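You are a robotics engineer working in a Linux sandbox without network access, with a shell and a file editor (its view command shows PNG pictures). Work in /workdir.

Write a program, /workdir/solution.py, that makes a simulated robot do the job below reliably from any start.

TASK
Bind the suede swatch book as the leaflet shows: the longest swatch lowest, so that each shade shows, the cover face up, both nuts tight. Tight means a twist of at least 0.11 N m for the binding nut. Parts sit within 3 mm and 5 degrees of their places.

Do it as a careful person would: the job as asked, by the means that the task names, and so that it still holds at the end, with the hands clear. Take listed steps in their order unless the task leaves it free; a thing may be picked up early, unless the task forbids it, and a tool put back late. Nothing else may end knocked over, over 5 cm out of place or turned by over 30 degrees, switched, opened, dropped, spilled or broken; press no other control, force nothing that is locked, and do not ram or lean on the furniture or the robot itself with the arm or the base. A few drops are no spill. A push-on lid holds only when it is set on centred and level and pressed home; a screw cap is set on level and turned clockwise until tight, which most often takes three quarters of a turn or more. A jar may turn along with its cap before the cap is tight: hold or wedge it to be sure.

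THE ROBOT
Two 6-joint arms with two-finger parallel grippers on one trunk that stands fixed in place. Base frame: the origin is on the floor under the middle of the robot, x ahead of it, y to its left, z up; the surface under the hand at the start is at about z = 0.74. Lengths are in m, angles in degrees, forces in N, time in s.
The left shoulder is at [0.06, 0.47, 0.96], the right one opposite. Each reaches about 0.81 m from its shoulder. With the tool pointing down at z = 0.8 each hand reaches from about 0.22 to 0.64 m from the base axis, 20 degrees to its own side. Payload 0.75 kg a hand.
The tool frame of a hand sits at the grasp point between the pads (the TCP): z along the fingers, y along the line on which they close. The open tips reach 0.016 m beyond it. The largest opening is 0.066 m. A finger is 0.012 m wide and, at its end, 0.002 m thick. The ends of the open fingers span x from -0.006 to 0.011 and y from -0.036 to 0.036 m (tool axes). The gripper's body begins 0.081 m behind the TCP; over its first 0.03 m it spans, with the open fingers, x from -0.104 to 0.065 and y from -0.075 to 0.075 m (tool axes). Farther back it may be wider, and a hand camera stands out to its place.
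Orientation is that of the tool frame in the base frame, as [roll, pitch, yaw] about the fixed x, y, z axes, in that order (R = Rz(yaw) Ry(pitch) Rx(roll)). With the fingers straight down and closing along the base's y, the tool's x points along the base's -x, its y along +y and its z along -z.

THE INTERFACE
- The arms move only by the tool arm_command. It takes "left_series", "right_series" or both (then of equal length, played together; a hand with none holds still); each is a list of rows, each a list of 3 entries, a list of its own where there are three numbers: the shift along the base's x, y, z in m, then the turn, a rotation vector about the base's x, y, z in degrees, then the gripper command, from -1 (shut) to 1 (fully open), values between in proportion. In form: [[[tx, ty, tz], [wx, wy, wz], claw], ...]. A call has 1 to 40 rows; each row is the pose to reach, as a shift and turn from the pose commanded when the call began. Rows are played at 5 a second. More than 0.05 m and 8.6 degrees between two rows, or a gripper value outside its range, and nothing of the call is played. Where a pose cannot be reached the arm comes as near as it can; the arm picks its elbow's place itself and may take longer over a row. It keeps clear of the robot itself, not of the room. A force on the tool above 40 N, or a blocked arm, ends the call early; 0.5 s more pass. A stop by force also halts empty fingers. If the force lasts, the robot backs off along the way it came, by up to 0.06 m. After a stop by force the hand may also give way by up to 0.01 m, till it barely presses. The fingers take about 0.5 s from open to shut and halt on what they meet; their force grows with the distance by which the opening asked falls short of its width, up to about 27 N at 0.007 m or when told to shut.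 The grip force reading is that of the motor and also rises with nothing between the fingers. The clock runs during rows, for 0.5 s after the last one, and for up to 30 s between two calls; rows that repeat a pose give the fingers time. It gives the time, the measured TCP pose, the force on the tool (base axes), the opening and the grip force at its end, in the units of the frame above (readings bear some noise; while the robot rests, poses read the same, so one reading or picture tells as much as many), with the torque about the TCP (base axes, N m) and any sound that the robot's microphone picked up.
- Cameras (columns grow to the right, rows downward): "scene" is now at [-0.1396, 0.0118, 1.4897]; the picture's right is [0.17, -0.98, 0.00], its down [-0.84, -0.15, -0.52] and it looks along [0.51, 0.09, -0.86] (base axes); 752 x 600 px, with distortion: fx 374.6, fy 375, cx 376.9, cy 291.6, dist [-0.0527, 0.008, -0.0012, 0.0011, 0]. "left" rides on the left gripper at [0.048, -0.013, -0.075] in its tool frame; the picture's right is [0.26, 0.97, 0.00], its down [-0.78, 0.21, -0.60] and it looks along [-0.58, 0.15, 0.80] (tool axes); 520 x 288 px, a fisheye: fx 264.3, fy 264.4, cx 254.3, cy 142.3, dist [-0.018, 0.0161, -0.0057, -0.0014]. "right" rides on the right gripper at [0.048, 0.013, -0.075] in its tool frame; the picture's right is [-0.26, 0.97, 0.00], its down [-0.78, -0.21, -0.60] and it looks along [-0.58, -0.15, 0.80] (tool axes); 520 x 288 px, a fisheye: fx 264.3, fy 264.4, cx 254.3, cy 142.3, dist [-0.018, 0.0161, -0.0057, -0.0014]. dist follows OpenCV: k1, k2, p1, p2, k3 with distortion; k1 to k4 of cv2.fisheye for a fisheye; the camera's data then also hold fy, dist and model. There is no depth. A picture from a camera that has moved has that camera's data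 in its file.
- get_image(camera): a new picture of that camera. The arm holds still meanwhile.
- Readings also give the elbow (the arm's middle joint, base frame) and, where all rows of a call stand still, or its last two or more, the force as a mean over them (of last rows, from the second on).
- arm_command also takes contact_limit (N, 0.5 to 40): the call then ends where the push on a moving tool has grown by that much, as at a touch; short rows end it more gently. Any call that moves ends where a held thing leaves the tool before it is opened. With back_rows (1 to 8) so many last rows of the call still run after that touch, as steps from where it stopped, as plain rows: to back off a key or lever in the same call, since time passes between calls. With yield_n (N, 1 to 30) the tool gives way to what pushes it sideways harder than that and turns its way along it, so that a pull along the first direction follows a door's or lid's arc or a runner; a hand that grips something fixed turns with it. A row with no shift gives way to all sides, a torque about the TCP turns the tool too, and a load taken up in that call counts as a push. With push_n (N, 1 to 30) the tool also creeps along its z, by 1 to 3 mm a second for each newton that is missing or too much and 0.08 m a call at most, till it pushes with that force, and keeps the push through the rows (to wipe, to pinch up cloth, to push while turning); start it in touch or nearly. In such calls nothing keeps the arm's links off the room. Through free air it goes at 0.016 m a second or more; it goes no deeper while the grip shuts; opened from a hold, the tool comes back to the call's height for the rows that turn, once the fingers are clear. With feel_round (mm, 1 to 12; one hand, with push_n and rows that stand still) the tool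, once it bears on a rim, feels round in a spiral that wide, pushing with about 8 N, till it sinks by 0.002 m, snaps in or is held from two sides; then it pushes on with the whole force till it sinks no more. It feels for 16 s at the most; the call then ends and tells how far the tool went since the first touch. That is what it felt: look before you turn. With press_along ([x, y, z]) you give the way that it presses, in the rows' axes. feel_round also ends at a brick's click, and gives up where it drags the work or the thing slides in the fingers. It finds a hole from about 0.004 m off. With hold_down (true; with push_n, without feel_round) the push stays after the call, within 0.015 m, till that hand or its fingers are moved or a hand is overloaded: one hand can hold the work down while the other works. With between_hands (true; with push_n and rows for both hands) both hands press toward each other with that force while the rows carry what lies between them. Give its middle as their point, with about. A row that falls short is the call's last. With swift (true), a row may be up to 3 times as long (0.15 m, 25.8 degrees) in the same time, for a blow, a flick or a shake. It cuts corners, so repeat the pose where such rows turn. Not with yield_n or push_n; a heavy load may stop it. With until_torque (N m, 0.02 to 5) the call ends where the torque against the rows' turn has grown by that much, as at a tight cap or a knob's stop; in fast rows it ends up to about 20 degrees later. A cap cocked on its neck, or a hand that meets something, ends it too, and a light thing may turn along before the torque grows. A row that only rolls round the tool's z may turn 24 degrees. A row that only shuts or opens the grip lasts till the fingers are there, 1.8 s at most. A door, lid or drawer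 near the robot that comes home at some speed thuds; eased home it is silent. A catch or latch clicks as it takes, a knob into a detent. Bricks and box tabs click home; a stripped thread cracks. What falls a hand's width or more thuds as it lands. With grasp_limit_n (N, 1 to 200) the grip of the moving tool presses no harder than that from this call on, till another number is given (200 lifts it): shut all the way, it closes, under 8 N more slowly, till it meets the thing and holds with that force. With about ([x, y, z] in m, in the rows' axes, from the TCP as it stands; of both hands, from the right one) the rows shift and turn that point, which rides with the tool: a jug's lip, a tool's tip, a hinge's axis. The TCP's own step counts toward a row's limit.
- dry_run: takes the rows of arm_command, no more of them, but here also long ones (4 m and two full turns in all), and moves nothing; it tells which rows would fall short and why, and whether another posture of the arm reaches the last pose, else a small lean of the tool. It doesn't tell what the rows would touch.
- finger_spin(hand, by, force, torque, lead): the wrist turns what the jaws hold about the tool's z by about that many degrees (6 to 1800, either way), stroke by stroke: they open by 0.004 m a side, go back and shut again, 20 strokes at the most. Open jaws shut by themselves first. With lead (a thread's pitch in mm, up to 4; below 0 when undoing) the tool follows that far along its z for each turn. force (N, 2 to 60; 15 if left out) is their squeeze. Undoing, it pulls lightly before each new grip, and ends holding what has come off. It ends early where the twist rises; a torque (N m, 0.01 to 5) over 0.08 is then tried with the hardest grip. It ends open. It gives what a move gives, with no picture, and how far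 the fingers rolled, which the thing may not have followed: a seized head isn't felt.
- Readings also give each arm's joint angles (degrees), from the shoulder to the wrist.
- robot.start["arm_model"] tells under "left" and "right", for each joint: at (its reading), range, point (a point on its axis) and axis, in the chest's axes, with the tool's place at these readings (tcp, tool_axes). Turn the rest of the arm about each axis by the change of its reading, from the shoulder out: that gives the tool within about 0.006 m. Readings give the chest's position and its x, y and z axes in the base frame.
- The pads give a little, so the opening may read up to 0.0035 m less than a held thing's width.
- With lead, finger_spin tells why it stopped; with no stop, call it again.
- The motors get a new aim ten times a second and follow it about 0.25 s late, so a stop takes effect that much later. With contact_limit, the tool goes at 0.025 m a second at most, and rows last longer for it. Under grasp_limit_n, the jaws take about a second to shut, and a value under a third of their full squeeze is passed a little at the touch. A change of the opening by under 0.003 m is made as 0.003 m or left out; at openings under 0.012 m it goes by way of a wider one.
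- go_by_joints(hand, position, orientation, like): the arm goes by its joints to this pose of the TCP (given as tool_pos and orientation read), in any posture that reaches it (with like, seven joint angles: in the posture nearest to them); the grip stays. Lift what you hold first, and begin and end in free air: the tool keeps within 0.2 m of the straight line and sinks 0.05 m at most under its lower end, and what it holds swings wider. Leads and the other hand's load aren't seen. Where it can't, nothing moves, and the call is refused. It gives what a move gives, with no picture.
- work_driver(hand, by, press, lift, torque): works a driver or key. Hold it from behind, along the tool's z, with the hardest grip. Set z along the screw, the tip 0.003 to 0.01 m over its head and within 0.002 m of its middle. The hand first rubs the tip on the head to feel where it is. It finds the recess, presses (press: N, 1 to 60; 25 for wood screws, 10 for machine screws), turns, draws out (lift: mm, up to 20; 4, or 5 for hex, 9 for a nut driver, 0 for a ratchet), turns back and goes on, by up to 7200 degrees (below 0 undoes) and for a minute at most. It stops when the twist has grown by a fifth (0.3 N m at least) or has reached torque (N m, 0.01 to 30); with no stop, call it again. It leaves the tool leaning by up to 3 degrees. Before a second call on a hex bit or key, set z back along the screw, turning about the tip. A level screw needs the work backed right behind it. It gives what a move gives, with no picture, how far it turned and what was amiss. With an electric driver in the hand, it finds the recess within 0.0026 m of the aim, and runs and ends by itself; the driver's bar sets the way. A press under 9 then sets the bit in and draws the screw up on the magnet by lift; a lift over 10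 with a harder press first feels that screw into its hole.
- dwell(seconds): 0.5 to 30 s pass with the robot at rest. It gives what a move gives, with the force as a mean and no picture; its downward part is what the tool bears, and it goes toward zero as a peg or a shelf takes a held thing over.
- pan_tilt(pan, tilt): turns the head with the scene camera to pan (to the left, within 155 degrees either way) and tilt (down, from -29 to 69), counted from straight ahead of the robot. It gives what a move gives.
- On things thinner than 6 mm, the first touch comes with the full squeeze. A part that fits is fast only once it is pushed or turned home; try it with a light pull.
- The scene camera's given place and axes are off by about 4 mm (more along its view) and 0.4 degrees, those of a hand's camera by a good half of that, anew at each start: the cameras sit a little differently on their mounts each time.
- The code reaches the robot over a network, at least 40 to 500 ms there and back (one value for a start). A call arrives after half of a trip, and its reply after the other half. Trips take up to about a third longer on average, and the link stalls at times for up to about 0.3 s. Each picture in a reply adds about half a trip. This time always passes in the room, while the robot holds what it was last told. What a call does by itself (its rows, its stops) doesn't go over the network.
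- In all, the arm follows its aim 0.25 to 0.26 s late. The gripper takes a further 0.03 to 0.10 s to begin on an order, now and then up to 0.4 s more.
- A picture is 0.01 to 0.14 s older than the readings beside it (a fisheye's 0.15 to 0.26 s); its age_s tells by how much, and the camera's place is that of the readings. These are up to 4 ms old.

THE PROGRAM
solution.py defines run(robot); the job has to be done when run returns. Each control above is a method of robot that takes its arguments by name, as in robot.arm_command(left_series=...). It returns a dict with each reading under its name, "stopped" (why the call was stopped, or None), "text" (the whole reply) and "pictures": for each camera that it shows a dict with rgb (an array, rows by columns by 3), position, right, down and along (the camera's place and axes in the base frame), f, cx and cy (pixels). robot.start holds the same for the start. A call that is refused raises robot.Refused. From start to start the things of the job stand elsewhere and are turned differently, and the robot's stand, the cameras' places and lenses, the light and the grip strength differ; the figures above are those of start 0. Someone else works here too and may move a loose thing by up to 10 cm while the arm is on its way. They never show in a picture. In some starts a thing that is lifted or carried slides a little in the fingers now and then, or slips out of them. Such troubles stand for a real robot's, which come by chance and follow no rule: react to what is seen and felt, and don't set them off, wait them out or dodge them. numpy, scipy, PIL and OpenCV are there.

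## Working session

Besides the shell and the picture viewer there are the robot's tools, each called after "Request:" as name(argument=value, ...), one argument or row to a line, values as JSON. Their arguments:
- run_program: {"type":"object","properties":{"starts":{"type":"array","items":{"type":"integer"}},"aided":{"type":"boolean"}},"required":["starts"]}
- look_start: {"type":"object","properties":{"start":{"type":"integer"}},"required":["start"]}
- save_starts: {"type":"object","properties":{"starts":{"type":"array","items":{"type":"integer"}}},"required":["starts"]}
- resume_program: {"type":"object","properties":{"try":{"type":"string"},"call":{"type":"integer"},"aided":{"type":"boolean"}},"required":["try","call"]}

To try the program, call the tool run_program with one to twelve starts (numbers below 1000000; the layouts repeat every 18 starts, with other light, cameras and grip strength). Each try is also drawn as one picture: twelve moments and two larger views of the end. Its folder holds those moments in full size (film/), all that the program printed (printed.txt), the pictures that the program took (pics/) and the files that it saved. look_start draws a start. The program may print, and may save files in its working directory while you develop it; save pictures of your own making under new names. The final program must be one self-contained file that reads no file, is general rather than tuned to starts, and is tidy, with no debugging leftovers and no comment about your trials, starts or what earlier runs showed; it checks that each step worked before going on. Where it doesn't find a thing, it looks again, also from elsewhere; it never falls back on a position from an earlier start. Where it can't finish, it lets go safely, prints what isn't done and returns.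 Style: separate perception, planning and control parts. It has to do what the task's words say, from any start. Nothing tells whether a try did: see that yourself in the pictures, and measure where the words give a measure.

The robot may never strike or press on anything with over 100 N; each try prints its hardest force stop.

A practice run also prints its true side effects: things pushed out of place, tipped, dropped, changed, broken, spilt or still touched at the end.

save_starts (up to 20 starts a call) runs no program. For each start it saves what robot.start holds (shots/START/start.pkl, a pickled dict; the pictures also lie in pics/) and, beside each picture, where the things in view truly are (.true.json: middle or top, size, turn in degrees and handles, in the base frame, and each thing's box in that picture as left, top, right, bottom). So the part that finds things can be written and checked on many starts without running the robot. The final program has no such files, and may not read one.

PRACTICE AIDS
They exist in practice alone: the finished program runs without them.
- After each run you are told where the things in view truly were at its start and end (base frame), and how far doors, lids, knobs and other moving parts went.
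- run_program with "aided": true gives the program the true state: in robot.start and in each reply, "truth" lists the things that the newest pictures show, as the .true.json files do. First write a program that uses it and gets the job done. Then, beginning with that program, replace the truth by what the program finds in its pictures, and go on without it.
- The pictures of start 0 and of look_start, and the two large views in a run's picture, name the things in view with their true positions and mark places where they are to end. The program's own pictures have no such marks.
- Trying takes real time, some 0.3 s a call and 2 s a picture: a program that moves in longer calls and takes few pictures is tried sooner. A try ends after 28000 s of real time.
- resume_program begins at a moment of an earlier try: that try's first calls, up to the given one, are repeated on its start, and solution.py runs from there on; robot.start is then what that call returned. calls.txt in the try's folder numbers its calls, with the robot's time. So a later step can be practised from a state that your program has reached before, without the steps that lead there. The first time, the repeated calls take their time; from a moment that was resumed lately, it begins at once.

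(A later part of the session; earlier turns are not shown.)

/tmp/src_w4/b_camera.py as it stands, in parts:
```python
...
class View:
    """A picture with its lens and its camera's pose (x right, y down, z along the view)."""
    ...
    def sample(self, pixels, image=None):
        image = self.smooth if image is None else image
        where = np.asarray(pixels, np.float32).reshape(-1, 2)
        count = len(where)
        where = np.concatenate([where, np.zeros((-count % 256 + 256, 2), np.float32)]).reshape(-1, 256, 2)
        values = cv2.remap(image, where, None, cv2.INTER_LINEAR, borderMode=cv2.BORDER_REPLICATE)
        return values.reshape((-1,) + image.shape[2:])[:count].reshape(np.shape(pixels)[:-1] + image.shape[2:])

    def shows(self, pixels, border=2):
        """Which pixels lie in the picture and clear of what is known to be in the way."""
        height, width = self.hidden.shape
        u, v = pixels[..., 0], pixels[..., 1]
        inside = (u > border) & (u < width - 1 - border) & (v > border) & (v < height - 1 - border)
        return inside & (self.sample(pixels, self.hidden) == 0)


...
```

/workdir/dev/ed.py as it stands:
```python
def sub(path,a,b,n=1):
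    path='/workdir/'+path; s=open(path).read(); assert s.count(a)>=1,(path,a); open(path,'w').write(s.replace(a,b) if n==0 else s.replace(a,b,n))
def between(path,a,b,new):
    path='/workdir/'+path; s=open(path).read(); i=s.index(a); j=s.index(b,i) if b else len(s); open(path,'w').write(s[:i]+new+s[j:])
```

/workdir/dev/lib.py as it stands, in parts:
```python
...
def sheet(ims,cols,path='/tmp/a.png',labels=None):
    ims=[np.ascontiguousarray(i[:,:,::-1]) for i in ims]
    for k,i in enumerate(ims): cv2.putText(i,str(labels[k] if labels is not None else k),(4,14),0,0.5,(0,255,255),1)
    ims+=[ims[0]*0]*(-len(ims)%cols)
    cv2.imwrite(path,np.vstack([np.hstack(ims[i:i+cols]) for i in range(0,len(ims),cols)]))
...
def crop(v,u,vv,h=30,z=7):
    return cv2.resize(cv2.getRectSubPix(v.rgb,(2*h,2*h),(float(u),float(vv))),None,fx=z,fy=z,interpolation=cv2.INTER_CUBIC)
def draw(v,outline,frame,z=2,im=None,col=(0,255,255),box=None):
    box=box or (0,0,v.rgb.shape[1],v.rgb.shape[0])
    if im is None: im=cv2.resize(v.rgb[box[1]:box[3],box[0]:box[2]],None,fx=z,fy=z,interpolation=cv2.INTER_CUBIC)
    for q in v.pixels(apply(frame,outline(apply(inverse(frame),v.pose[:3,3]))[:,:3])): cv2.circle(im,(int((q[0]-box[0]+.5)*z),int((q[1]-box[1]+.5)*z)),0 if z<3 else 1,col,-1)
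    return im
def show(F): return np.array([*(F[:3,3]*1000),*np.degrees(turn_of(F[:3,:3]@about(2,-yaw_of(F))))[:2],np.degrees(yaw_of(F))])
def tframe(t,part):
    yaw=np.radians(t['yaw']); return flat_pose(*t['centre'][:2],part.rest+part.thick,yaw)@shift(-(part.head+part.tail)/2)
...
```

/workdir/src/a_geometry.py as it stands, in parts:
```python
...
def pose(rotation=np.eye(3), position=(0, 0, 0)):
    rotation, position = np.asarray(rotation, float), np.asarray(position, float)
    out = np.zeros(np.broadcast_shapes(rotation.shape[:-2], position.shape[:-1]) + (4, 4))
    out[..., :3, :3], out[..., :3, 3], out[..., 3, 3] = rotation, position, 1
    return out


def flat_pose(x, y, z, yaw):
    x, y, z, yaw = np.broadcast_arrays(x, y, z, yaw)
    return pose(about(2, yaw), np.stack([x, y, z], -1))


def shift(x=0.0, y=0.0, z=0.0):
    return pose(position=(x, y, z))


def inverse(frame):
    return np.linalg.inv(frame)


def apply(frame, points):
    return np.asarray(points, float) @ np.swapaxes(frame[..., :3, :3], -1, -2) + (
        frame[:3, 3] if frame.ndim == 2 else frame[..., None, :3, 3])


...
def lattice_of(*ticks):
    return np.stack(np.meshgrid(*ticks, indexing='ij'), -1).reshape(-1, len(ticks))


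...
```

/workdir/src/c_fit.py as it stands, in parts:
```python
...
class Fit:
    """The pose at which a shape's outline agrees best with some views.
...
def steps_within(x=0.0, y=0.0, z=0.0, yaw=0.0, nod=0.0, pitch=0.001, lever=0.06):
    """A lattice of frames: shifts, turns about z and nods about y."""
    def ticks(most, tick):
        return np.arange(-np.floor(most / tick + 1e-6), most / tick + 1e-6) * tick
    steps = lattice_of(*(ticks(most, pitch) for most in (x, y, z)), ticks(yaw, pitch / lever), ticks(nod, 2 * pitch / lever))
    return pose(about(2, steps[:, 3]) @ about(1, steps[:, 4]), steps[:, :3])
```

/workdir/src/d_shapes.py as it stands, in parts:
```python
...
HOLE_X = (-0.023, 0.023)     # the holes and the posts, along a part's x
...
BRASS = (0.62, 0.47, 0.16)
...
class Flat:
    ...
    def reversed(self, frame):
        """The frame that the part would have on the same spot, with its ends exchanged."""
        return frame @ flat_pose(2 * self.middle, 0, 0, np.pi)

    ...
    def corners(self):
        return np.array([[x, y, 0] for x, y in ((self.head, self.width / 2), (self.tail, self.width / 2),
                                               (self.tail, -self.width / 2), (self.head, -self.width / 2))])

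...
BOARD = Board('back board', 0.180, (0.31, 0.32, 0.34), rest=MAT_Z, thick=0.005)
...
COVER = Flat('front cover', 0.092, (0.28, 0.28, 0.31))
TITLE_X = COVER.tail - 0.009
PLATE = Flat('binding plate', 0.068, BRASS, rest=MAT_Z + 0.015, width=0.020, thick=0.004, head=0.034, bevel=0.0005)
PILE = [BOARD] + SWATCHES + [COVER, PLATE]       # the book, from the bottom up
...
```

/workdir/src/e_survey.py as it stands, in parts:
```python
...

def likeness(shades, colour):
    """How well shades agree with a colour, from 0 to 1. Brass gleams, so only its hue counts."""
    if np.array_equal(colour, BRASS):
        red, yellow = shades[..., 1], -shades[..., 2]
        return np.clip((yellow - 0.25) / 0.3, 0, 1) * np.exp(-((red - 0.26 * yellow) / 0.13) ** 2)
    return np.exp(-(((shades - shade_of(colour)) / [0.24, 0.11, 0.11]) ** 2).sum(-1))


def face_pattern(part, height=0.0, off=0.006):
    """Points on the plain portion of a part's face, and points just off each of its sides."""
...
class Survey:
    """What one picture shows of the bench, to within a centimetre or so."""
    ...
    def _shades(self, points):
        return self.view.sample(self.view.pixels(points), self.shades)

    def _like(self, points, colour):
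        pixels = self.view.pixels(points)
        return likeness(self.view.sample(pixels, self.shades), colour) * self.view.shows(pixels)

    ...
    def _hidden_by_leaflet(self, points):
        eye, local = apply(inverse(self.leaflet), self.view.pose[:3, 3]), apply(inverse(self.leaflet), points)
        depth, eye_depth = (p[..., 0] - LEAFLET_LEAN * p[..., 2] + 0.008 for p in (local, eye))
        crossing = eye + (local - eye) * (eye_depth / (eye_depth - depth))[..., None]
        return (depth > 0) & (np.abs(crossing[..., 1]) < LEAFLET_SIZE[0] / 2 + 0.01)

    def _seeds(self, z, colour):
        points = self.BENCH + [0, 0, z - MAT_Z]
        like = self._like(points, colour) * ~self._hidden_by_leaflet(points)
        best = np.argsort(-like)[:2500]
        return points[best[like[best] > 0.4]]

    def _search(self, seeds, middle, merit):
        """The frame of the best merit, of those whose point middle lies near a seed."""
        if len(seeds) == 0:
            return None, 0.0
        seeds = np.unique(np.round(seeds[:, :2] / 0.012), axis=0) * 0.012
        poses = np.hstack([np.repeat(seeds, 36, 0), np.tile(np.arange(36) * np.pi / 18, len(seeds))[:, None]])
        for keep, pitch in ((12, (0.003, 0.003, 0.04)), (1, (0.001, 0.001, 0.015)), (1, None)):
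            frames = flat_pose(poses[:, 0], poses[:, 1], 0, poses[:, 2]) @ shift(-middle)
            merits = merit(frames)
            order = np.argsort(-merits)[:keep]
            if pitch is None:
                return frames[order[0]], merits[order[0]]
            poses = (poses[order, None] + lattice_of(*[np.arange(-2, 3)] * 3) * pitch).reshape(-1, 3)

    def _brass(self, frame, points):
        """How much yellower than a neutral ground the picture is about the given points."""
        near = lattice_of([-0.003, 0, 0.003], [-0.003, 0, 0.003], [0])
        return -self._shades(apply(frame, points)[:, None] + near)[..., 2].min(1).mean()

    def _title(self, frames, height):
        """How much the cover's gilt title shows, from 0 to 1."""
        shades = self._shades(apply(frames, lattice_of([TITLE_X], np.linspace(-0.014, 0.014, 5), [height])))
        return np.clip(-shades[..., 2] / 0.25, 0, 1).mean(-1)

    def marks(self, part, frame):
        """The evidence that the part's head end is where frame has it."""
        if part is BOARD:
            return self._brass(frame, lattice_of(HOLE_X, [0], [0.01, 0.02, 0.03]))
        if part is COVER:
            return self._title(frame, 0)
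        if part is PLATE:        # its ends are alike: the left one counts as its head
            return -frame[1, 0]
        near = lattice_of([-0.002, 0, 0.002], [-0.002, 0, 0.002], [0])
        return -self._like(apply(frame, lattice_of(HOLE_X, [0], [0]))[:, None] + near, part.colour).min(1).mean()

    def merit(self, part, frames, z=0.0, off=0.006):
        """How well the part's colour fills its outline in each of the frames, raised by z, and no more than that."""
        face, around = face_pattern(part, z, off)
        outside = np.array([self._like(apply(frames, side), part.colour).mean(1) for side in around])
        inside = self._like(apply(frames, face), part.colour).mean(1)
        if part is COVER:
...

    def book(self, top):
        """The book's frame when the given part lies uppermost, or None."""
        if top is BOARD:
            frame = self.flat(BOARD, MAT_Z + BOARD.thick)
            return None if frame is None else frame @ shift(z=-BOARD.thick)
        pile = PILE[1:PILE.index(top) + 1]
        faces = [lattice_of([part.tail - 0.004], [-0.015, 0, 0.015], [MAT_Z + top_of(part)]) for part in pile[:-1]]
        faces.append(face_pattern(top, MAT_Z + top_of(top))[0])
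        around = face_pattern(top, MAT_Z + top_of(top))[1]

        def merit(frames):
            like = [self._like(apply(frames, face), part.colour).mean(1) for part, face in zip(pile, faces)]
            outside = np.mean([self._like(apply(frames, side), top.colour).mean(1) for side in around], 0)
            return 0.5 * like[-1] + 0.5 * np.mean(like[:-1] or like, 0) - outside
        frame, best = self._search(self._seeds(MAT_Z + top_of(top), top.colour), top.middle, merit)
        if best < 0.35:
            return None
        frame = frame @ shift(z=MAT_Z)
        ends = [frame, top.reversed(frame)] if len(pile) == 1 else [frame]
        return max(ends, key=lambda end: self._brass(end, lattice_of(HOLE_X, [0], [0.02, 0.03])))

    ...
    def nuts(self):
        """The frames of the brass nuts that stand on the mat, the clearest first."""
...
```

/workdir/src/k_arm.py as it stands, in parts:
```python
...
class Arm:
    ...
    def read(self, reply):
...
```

```bash
cd /workdir/dev && python3 - <<'E'
from ed import *
between('src/e_survey.py',"    def _search(self","    def book(self",'''    def _search(self, seeds, middle, merit):
        """The frame of the best merit, of those whose point middle lies near a seed, and that merit."""
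        def frames_of(poses):
            return flat_pose(poses[..., 0], poses[..., 1], 0, poses[..., 2]) @ shift(-middle)
        if len(seeds) == 0:
            return None, 0.0
        poses = np.unique(np.round(seeds * [1, 1, 0] / 0.012), axis=0) * 0.012
        turns, near = lattice_of([0], [0], np.arange(36) * np.pi / 18), lattice_of(*[np.arange(-2, 3)] * 3)
        for steps, keep in ((turns, 40), (near * [0.003, 0.003, 0.04], 4), (near * [0.001, 0.001, 0.015], 1)):
            poses = poses[:, None] + steps
            merits = merit(frames_of(poses.reshape(-1, 3))).reshape(poses.shape[:2])
            best = np.argsort(-merits.max(1))[:keep]
            poses = poses[best, merits[best].argmax(1)]
        return frames_of(poses[0]), merits.max()

    def _brass(self, frames, points):
        """How much yellower than a neutral ground the picture is about the given points, from 0 to 1."""
        near = lattice_of([-0.003, 0, 0.003], [-0.003, 0, 0.003], [0])
        return np.clip(-self._shades(apply(frames, points)[..., None, :] + near)[..., 2].min(-1) / 0.5, 0, 1).mean(-1)

    def _title(self, frames):
        """How much the cover's gilt title shows, from 0 to 1."""
        shades = self._shades(apply(frames, lattice_of([TITLE_X], np.linspace(-0.014, 0.014, 5), [0])))
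        return np.clip(-shades[..., 2] / 0.25, 0, 1).mean(-1)

    def marks(self, part, frames):
        """The evidence that the part's head end is where the frames have it, from 0 to 1."""
        if part is BOARD:
            return self._brass(frames, lattice_of(HOLE_X, [0], [0.01, 0.02, 0.03]))
        if part is COVER:
            return self._title(frames)
        if part is PLATE:        # its ends are alike: the left one counts as its head
            return 0.5 - 0.1 * frames[..., 1, 0]
        between = self._shades(apply(frames, [[0, 0, 0]]))
        holes = [self._shades(apply(frames, lattice_of([x - 0.002, x, x + 0.002], [-0.002, 0, 0.002], [0]))) for x in HOLE_X]
        return 1 - np.mean([sameness(hole, between).min(-1) for hole in holes], 0)

    def merit(self, part, frames, off=0.006):
        """How well one colour, the part's, fills its outline in each of the frames, and no more than that."""
        face, around = face_pattern(part, 0, off)
        if part is PLATE:
            inside, *outside = (self._like(apply(frames, points), BRASS).mean(1) for points in [face] + around)
            return inside - 0.4 * np.max(outside, 0) - 0.6 * np.mean(outside, 0)
        pixels = self.view.pixels(apply(frames, face))
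        shades = self.view.sample(pixels, self.shades)
        own = np.median(shades, 1, keepdims=True)
        inside = (sameness(shades, own) * self.view.shows(pixels)).mean(1)
        outside = [sameness(self._shades(apply(frames, side)), own).mean(1) for side in around]
        marked = np.maximum(self.marks(part, frames), self.marks(part, part.reversed(frames)))
        return (likeness(own[:, 0], part.colour, 1.8) * (0.6 + 0.4 * marked)
                * (inside - 0.4 * np.max(outside, 0) - 0.6 * np.mean(outside, 0)))

    def flat(self, part, z):
        """The likeliest frame of a loose part whose top face is at about the height z, and its merit."""
        level = shift(z=z)
        frame, best = self._search(self._seeds(z, part.colour), part.middle, lambda frames: self.merit(part, frames @ level))
        if frame is None:
            return None, 0.0
        frame = Fit([self.view], part.sides, frame @ level, (0.003, 0.003, 1e-4, 1e-4, 1e-4, 0.04), (2, 2)).frame
        return max(frame, part.reversed(frame), key=lambda end: self.marks(part, end)), best

''')
sub('src/e_survey.py','def likeness(shades, colour):','def likeness(shades, colour, leeway=1.0):')
sub('src/e_survey.py','''/ [0.24, 0.11, 0.11]) ** 2).sum(-1))
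''','''/ [0.24, 0.11, 0.11] / leeway) ** 2).sum(-1))


def sameness(shades, other):
    """How well shades agree with another one of the same picture, from 0 to 1. Dark ones are the noisier."""
    noise = np.array([0.07, 0.04, 0.04]) * (1 - 2 * np.minimum(other[..., :1], 0))
    return np.exp(-(((shades - other) / noise) ** 2).sum(-1))
''')
sub('src/e_survey.py',"""        like = self._like(points, colour) * ~self._hidden_by_leaflet(points)
        best = np.argsort(-like)[:2500]
        return points[best[like[best] > 0.4]]""","""        like = self._like(points, colour) * ~self._hidden_by_leaflet(points)
        best = np.argsort(-like)[:2500]
        return points[best[like[best] > (0.4 if colour is BRASS else 0.15)]]""")
E
cat > t54.py <<'E'
from lib import *
import os
from multiprocessing import Pool
P={p.name:p for p in PILE}
def one(n):
    st=pickle.load(open('/workdir/shots/%d/start.pkl'%n,'rb')); v=View(st['pictures']['scene']); s=Survey(v)
    T=json.load(open('/workdir/shots/%d/pics/000_scene.true.json'%n)); T=T if isinstance(T,list) else T.get('things',T); R=[]
    for t in T:
        if t['name'] in P:
            p=P[t['name']]; F=tframe(t,p); z=p.rest+p.thick; seeds=s._seeds(z,p.colour)
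            if p is not PLATE and (s._shades(apply(F,face_pattern(p)[0]))[:,0]<-1.7).mean()>0.1: continue
            def bad(fr):
                mid=(fr@shift(p.middle))[:,:2,3]; far=(np.linalg.norm(mid-(F@shift(p.middle))[:2,3],axis=1)>0.04)
                return np.where(far,s.merit(p,fr@shift(z=z)),-1)
            f,best=s.flat(p,z); _,wrong=s._search(seeds,p.middle,bad)
            R.append((n,p.name,best,wrong,np.abs(apply(f,p.corners())-apply(F,p.corners())).max()))
    return R
if __name__=='__main__':
    R=sum(Pool(2).map(one,sorted(int(x) for x in os.listdir('/workdir/shots'))),[])
    for name in P:
        r=[x for x in R if x[1]==name]
        print('  %-14s n%d best min %.2f med %.2f | wrong max %.2f med %.2f | margin min %.2f | bad'%(name,len(r),min(x[2] for x in r),np.median([x[2] for x in r]),max(x[3] for x in r),np.median([x[3] for x in r]),min(x[2]-x[3] for x in r)),[(x[0],round(x[4]*1000)) for x in r if x[4]>0.025])
E
time OMP_NUM_THREADS=1 python3 t54.py
```

```text
  back board     n58 best min 0.54 med 0.75 | wrong max 0.35 med 0.25 | margin min 0.31 | bad []
  brown swatch   n57 best min 0.54 med 0.76 | wrong max 0.35 med 0.29 | margin min 0.24 | bad []
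  red swatch     n58 best min 0.44 med 0.67 | wrong max 0.35 med 0.26 | margin min 0.26 | bad []
  orange swatch  n58 best min 0.50 med 0.67 | wrong max 0.41 med 0.28 | margin min 0.21 | bad [(5, 160), (111, 165)]
  beige swatch   n56 best min 0.57 med 0.76 | wrong max 0.39 med 0.25 | margin min 0.19 | bad []
  green swatch   n58 best min 0.59 med 0.80 | wrong max 0.35 med 0.23 | margin min 0.38 | bad []
  blue swatch    n49 best min 0.50 med 0.75 | wrong max 0.40 med 0.21 | margin min 0.24 | bad [(3, 128), (15, 137), (110, 129), (124, 128)]
  grey swatch    n58 best min 0.45 med 0.77 | wrong max 0.57 med 0.40 | margin min 0.04 | bad []
  front cover    n58 best min 0.61 med 0.78 | wrong max 0.45 med 0.36 | margin min 0.26 | bad []
  binding plate  n58 best min 0.72 med 0.93 | wrong max 0.51 med 0.41 | margin min 0.32 | bad [(17, 26)]
real	1m46.459s
user	3m1.615s
sys	0m9.688s
```

```bash
cd /workdir/dev && cat > t53.py <<'E'
from lib import *
P={p.name:p for p in PILE}; ims=[]
ns=[(5,'orange swatch'),(111,'orange swatch'),(3,'blue swatch'),(15,'blue swatch'),(110,'blue swatch'),(124,'blue swatch')]
for n,name in ns:
    st=pickle.load(open('/workdir/shots/%d/start.pkl'%n,'rb')); v=View(st['pictures']['scene']); s=Survey(v)
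    T=json.load(open('/workdir/shots/%d/pics/000_scene.true.json'%n)); T=T if isinstance(T,list) else T.get('things',T)
    t=[t for t in T if t['name']==name][0]; p=P[name]; z=p.rest+p.thick
    f,best=s.flat(p,z); print(s.marks(p,f),s.marks(p,p.reversed(f)))
    c=v.pixels(apply(f,[p.middle,0,0])).astype(int); box=(c[0]-45,c[1]-22,c[0]+45,c[1]+22)
    im=draw(v,p.outline,f,z=5,box=box); ims.append(im)
sheet(ims,3,labels=[n for n,_ in ns])
E
python3 t53.py
```

```text
0.6395627056888812 0.3571998724719515
0.5314692573618232 0.350602412418874
0.999998685311847 0.9991880479701346
0.9940823275057148 0.8059898577097263
0.9170690946101077 0.6262967820639336
0.9999988247289378 0.9423666692591651
```

View /tmp/a.png

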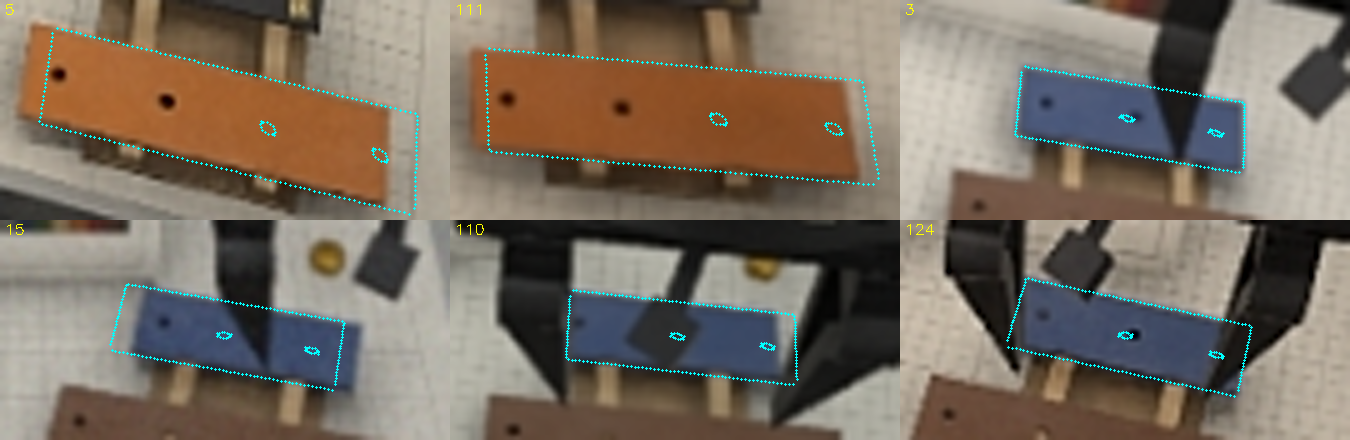

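```bash
cd /workdir/dev && cat > t55.py <<'E'
from lib import *
P={p.name:p for p in PILE}
for n,name in [(5,'orange swatch'),(111,'orange swatch')]:
    st=pickle.load(open('/workdir/shots/%d/start.pkl'%n,'rb')); v=View(st['pictures']['scene']); s=Survey(v)
    p=P[name]; z=p.rest+p.thick
    f,best=s._search(s._seeds(z,p.colour),p.middle,lambda fr:s.merit(p,fr@shift(z=z))); f=f@shift(z=z)
    fr=f@pose(position=lattice_of(np.arange(-12,13,2)/1000,[0],[0]))
    print(best,show(f)); print(s.merit(p,fr)); print(s.marks(p,fr)); print(s.marks(p,p.reversed(fr)))
    face,around=face_pattern(p); own=np.median(s._shades(apply(fr,face)),1,keepdims=True)
    for a in [face]+around: print(sameness(s._shades(apply(fr,a)),own).mean(1))
E
python3 t55.py
```

```text
0.6769960099581578 [ 298.14 -176.94  759.20    0.00    0.00   93.15]
[ 0.24  0.11  0.13  0.19  0.47  0.56  0.68  0.64  0.65  0.64  0.57  0.56  0.43]
[ 0.76  0.62  0.60  0.57  0.57  0.56  0.49  0.43  0.37  0.34  0.37  0.45  0.45]
[ 0.59  0.31  0.21  0.36  0.30  0.65  1.00  1.00  1.00  1.00  1.00  0.95  0.34]
[ 0.60  0.61  0.58  0.59  0.66  0.68  0.70  0.67  0.67  0.68  0.60  0.61  0.59]
[ 0.00  0.00  0.00  0.00  0.00  0.00  0.00  0.00  0.00  0.00  0.00  0.00  0.00]
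[ 0.00  0.00  0.00  0.00  0.00  0.00  0.00  0.00  0.00  0.00  0.00  0.00  0.00]
[ 0.00  0.00  0.00  0.00  0.00  0.00  0.00  0.00  0.00  0.00  0.00  0.00  0.00]
[ 0.58  0.87  0.77  0.64  0.10  0.00  0.00  0.00  0.00  0.00  0.00  0.00  0.00]
0.6753077824603045 [ 332.07 -188.79  759.20    0.00    0.00   95.99]
[ 0.27  0.16  0.17  0.24  0.48  0.52  0.68  0.67  0.69  0.65  0.59  0.58  0.42]
[ 0.76  0.66  0.60  0.57  0.53  0.53  0.46  0.45  0.39  0.36  0.33  0.38  0.37]
[ 0.33  0.19  0.15  0.17  0.25  0.46  1.00  1.00  1.00  1.00  1.00  0.97  0.24]
[ 0.61  0.62  0.59  0.61  0.66  0.67  0.70  0.69  0.72  0.68  0.62  0.62  0.59]
[ 0.00  0.00  0.00  0.00  0.00  0.00  0.00  0.00  0.00  0.00  0.00  0.00  0.00]
[ 0.00  0.00  0.00  0.00  0.00  0.00  0.00  0.00  0.00  0.00  0.00  0.00  0.00]
[ 0.00  0.00  0.00  0.00  0.00  0.00  0.00  0.00  0.00  0.00  0.00  0.00  0.00]
[ 0.54  0.78  0.69  0.56  0.07  0.00  0.00  0.00  0.00  0.00  0.00  0.00  0.00]
```

```bash
cd /workdir/dev && python3 - <<'E'
from ed import *
sub('src/e_survey.py','''        frame = Fit([self.view], part.sides, frame @ level, (0.003, 0.003, 1e-4, 1e-4, 1e-4, 0.04), (2, 2)).frame
        return max(frame, part.reversed(frame), key=lambda end: self.marks(part, end)), best
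''','''        frame = max(frame @ level, part.reversed(frame @ level), key=lambda end: self.marks(part, end))
        near = frame @ steps_within(0.006, 0.003, pitch=0.001)
        frame = near[np.argmax(self.merit(part, near, 0.003))]
        return Fit([self.view], part.sides, frame, (0.002, 0.002, 1e-4, 1e-4, 1e-4, 0.04), (2, 2)).frame, best
''')
E
sed -i 's/if x\[4\]>0.025/if x[4]>0.022/' t54.py; time OMP_NUM_THREADS=1 python3 t54.py
```

```text
  back board     n58 best min 0.54 med 0.75 | wrong max 0.35 med 0.25 | margin min 0.31 | bad []
  brown swatch   n57 best min 0.54 med 0.76 | wrong max 0.35 med 0.29 | margin min 0.24 | bad []
  red swatch     n58 best min 0.44 med 0.67 | wrong max 0.35 med 0.26 | margin min 0.26 | bad [(101, 178)]
  orange swatch  n58 best min 0.50 med 0.67 | wrong max 0.41 med 0.28 | margin min 0.21 | bad []
  beige swatch   n56 best min 0.57 med 0.76 | wrong max 0.39 med 0.25 | margin min 0.19 | bad [(110, 151)]
  green swatch   n58 best min 0.59 med 0.80 | wrong max 0.35 med 0.23 | margin min 0.38 | bad []
  blue swatch    n49 best min 0.50 med 0.75 | wrong max 0.40 med 0.21 | margin min 0.24 | bad [(3, 128), (110, 128), (124, 128)]
  grey swatch    n58 best min 0.45 med 0.77 | wrong max 0.57 med 0.40 | margin min 0.04 | bad []
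  front cover    n58 best min 0.61 med 0.78 | wrong max 0.45 med 0.36 | margin min 0.26 | bad []
  binding plate  n58 best min 0.72 med 0.93 | wrong max 0.51 med 0.41 | margin min 0.32 | bad [(17, 26)]
real	3m22.553s
user	4m43.111s
sys	0m15.484s
```

```bash
cd /workdir/dev && python3 - <<'E'
from ed import *
sub('src/e_survey.py','''        frame = max(frame @ level, part.reversed(frame @ level), key=lambda end: self.marks(part, end))
        near = frame @ steps_within(0.006, 0.003, pitch=0.001)
        frame = near[np.argmax(self.merit(part, near, 0.003))]
        return Fit([self.view], part.sides, frame, (0.002, 0.002, 1e-4, 1e-4, 1e-4, 0.04), (2, 2)).frame, best
''','''        near = frame @ level @ steps_within(0.006, 0.003)
        frame = near[np.argmax(self.merit(part, near, 0.003))]
        frame = Fit([self.view], part.sides, frame, (0.002, 0.002, 1e-4, 1e-4, 1e-4, 0.04), (2, 2)).frame
        return max(frame, part.reversed(frame), key=lambda end: self.marks(part, end)), best
''')
E
time OMP_NUM_THREADS=1 python3 t54.py; sed -n 75,262p ../src/b_camera.py | grep -n "def \|class "
```

```text
  back board     n58 best min 0.54 med 0.75 | wrong max 0.35 med 0.25 | margin min 0.31 | bad []
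  brown swatch   n57 best min 0.54 med 0.76 | wrong max 0.35 med 0.29 | margin min 0.24 | bad []
  red swatch     n58 best min 0.44 med 0.67 | wrong max 0.35 med 0.26 | margin min 0.26 | bad []
  orange swatch  n58 best min 0.50 med 0.67 | wrong max 0.41 med 0.28 | margin min 0.21 | bad [(111, 165), (126, 163), (129, 156)]
  beige swatch   n56 best min 0.57 med 0.76 | wrong max 0.39 med 0.25 | margin min 0.19 | bad []
  green swatch   n58 best min 0.59 med 0.80 | wrong max 0.35 med 0.23 | margin min 0.38 | bad []
  blue swatch    n49 best min 0.50 med 0.75 | wrong max 0.40 med 0.21 | margin min 0.24 | bad [(3, 128), (110, 128), (124, 128)]
  grey swatch    n58 best min 0.45 med 0.77 | wrong max 0.57 med 0.40 | margin min 0.04 | bad []
  front cover    n58 best min 0.61 med 0.78 | wrong max 0.45 med 0.36 | margin min 0.26 | bad []
  binding plate  n58 best min 0.72 med 0.93 | wrong max 0.51 med 0.41 | margin min 0.32 | bad [(17, 26)]
8:def grid_lines(rgb):
34:def grid_fix(view, loose):
93:class Lattice:
96:    def __init__(self):
99:    def place(self, camera, cover, bold, expected, calibration):
119:class Calibration:
129:    def __init__(self, kinematics, mount):
137:    def mount(self):
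141:    def stand(self):
144:    def _camera(self, joints):
147:    def tool(self, joints):
150:    def camera(self, joints):
153:    def jacobian(self, joints, point):
159:    def joints(self, tool):
164:    def add(self, joints, camera, cover):
real	3m16.254s
user	4m44.900s
sys	0m15.834s
```

```bash
cd /workdir/dev && sed -i "s/^ns=.*/ns=[(111,'orange swatch'),(126,'orange swatch'),(129,'orange swatch')]/" t53.py && python3 t53.py
```

```text
0.532711524211456 0.350602412418874
0.4453913229769145 0.24006983730679776
0.7268186666757304 0.39326780532728867
```

View /tmp/a.png

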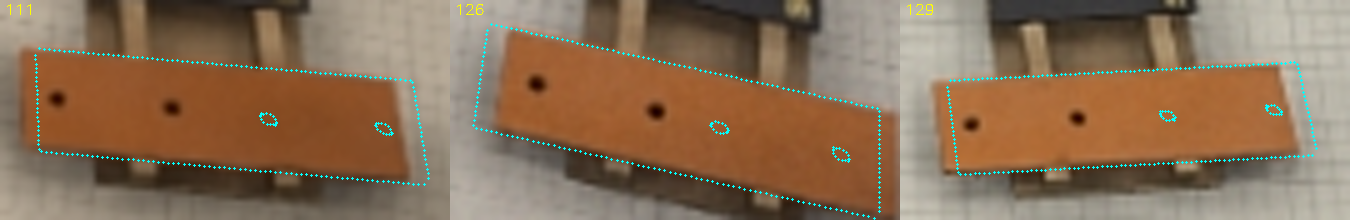

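```bash
cd /workdir/dev && cat > t55.py <<'E'
from lib import *
P={p.name:p for p in PILE}
for n,name in [(129,'orange swatch'),(126,'orange swatch')]:
    st=pickle.load(open('/workdir/shots/%d/start.pkl'%n,'rb')); v=View(st['pictures']['scene']); s=Survey(v)
    p=P[name]; z=p.rest+p.thick
    f,best=s._search(s._seeds(z,p.colour),p.middle,lambda fr:s.merit(p,fr@shift(z=z))); f=f@shift(z=z)
    fr=f@pose(position=lattice_of(np.arange(-12,13,2)/1000,[0],[0]))
    print(best,show(f)); print(s.merit(p,fr,0.003)); print(s.marks(p,fr)); print(s.marks(p,p.reversed(fr)))
    face,around=face_pattern(p,0,0.003); own=np.median(s._shades(apply(fr,face)),1,keepdims=True)
    for a in [face]+around[2:]: print(sameness(s._shades(apply(fr,a)),own).mean(1))
    near=f@steps_within(.006,.003); g=near[np.argmax(s.merit(p,near,.003))]; print(show(inverse(f)@g))
    print(show(inverse(f)@Fit([v],p.sides,g,(0.002, 0.002, 1e-4, 1e-4, 1e-4, 0.04), (2, 2)).frame))
E
python3 t55.py
```

```text
0.6134330710285646 [ 331.12 -177.88  759.20    0.00    0.00   94.58]
[ 0.17  0.08  0.14  0.17  0.26  0.34  0.33  0.27  0.28  0.34  0.30  0.17  0.11]
[ 0.78  0.71  0.67  0.72  0.67  0.58  0.51  0.40  0.30  0.32  0.35  0.39  0.44]
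[ 0.17  0.19  0.19  0.29  0.96  1.00  1.00  1.00  1.00  1.00  0.71  0.26  0.57]
[ 0.52  0.50  0.52  0.51  0.52  0.50  0.50  0.47  0.49  0.54  0.52  0.51  0.51]
[ 0.00  0.00  0.00  0.00  0.00  0.00  0.00  0.00  0.00  0.00  0.01  0.32  0.56]
[ 0.42  0.65  0.51  0.42  0.24  0.00  0.00  0.00  0.00  0.00  0.00  0.00  0.00]
[-3.00  3.00  0.00  0.00  0.00 -0.00]
[-5.00 -0.12  0.01  0.00  0.00 -0.25]
0.6978599996292912 [ 314.03 -176.99  759.20    0.00    0.00   88.57]
[ 0.17  0.16  0.16  0.18  0.42  0.40  0.40  0.39  0.42  0.40  0.19  0.18  0.19]
[ 0.75  0.71  0.65  0.53  0.50  0.48  0.44  0.40  0.33  0.36  0.41  0.50  0.60]
[ 0.31  0.32  0.29  0.60  1.00  1.00  1.00  1.00  1.00  0.97  0.21  0.53  0.59]
[ 0.49  0.51  0.49  0.49  0.51  0.49  0.50  0.48  0.50  0.48  0.49  0.49  0.50]
[ 0.00  0.00  0.00  0.00  0.00  0.00  0.00  0.00  0.00  0.02  0.36  0.43  0.40]
[ 0.47  0.54  0.49  0.44  0.00  0.00  0.00  0.00  0.00  0.00  0.00  0.00  0.00]
[ 5.00  0.00  0.00  0.00  0.00 -0.00]
[ 7.64 -0.27 -0.00  0.00 -0.00 -0.35]
```

```bash
cd /workdir/dev && python3 - <<'E'
from ed import *
sub('src/e_survey.py','''        near = frame @ level @ steps_within(0.006, 0.003)
        frame = near[np.argmax(self.merit(part, near, 0.003))]
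''','''        near = frame @ level @ steps_within(0.012, 0.006, pitch=0.0015)
        frame = np.average(near, 0, np.exp(self.merit(part, near) / 0.07))
''')
E
time OMP_NUM_THREADS=1 python3 t54.py
```

```text
  back board     n58 best min 0.54 med 0.75 | wrong max 0.35 med 0.25 | margin min 0.31 | bad []
  brown swatch   n57 best min 0.54 med 0.76 | wrong max 0.35 med 0.29 | margin min 0.24 | bad []
  red swatch     n58 best min 0.44 med 0.67 | wrong max 0.35 med 0.26 | margin min 0.26 | bad []
  orange swatch  n58 best min 0.50 med 0.67 | wrong max 0.41 med 0.28 | margin min 0.21 | bad []
  beige swatch   n56 best min 0.57 med 0.76 | wrong max 0.39 med 0.25 | margin min 0.19 | bad []
  green swatch   n58 best min 0.59 med 0.80 | wrong max 0.35 med 0.23 | margin min 0.38 | bad []
  blue swatch    n49 best min 0.50 med 0.75 | wrong max 0.40 med 0.21 | margin min 0.24 | bad [(3, 128), (110, 128), (124, 128)]
  grey swatch    n58 best min 0.45 med 0.77 | wrong max 0.57 med 0.40 | margin min 0.04 | bad []
  front cover    n58 best min 0.61 med 0.78 | wrong max 0.45 med 0.36 | margin min 0.26 | bad []
  binding plate  n58 best min 0.72 med 0.93 | wrong max 0.51 med 0.41 | margin min 0.32 | bad []
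real	3m15.503s
user	4m53.852s
sys	0m15.209s
```

```bash
cd /workdir/dev && cat > t56.py <<'E'
from lib import *
import os
src=open('/workdir/src/e_survey.py').read()
ims=[];lab=[]
for n in sorted(int(x) for x in os.listdir('/workdir/shots')):
    st=pickle.load(open('/workdir/shots/%d/start.pkl'%n,'rb')); v=View(st['pictures']['scene']); s=Survey(v)
    T=json.load(open('/workdir/shots/%d/pics/000_scene.true.json'%n)); T=T if isinstance(T,list) else T.get('things',T)
    N=[np.array(t['centre']) for t in T if t['name']=='binding nut']; F=[f[:3,3] for f in s.nuts()]
    for tag,A,B in (('miss',N,F),('false',F,N)):
        for k,a in enumerate(A):
            if all(np.linalg.norm((a-b)[:2])>0.022 for b in B):
                q=v.pixels(np.array([a[0],a[1],0.748])); ims.append(crop(v,*q,h=25,z=4)); lab.append('%s %d #%d'%(tag,n,k)); print(lab[-1],a[:2])
sheet(ims,7,labels=lab)
E
python3 t56.py
```

```text
miss 10 #0 [ 0.65 -0.17]
miss 12 #1 [ 0.61 -0.17]
false 119 #2 [ 0.34  0.09]
false 119 #3 [ 0.36  0.13]
miss 123 #1 [ 0.61 -0.19]
false 126 #2 [ 0.22  0.70]
false 127 #2 [ 0.23  0.66]
false 132 #2 [ 0.23  0.68]
miss 135 #0 [ 0.56  0.10]
miss 136 #0 [ 0.65 -0.17]
miss 138 #1 [ 0.61 -0.17]
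false 138 #1 [ 0.45  0.09]
```

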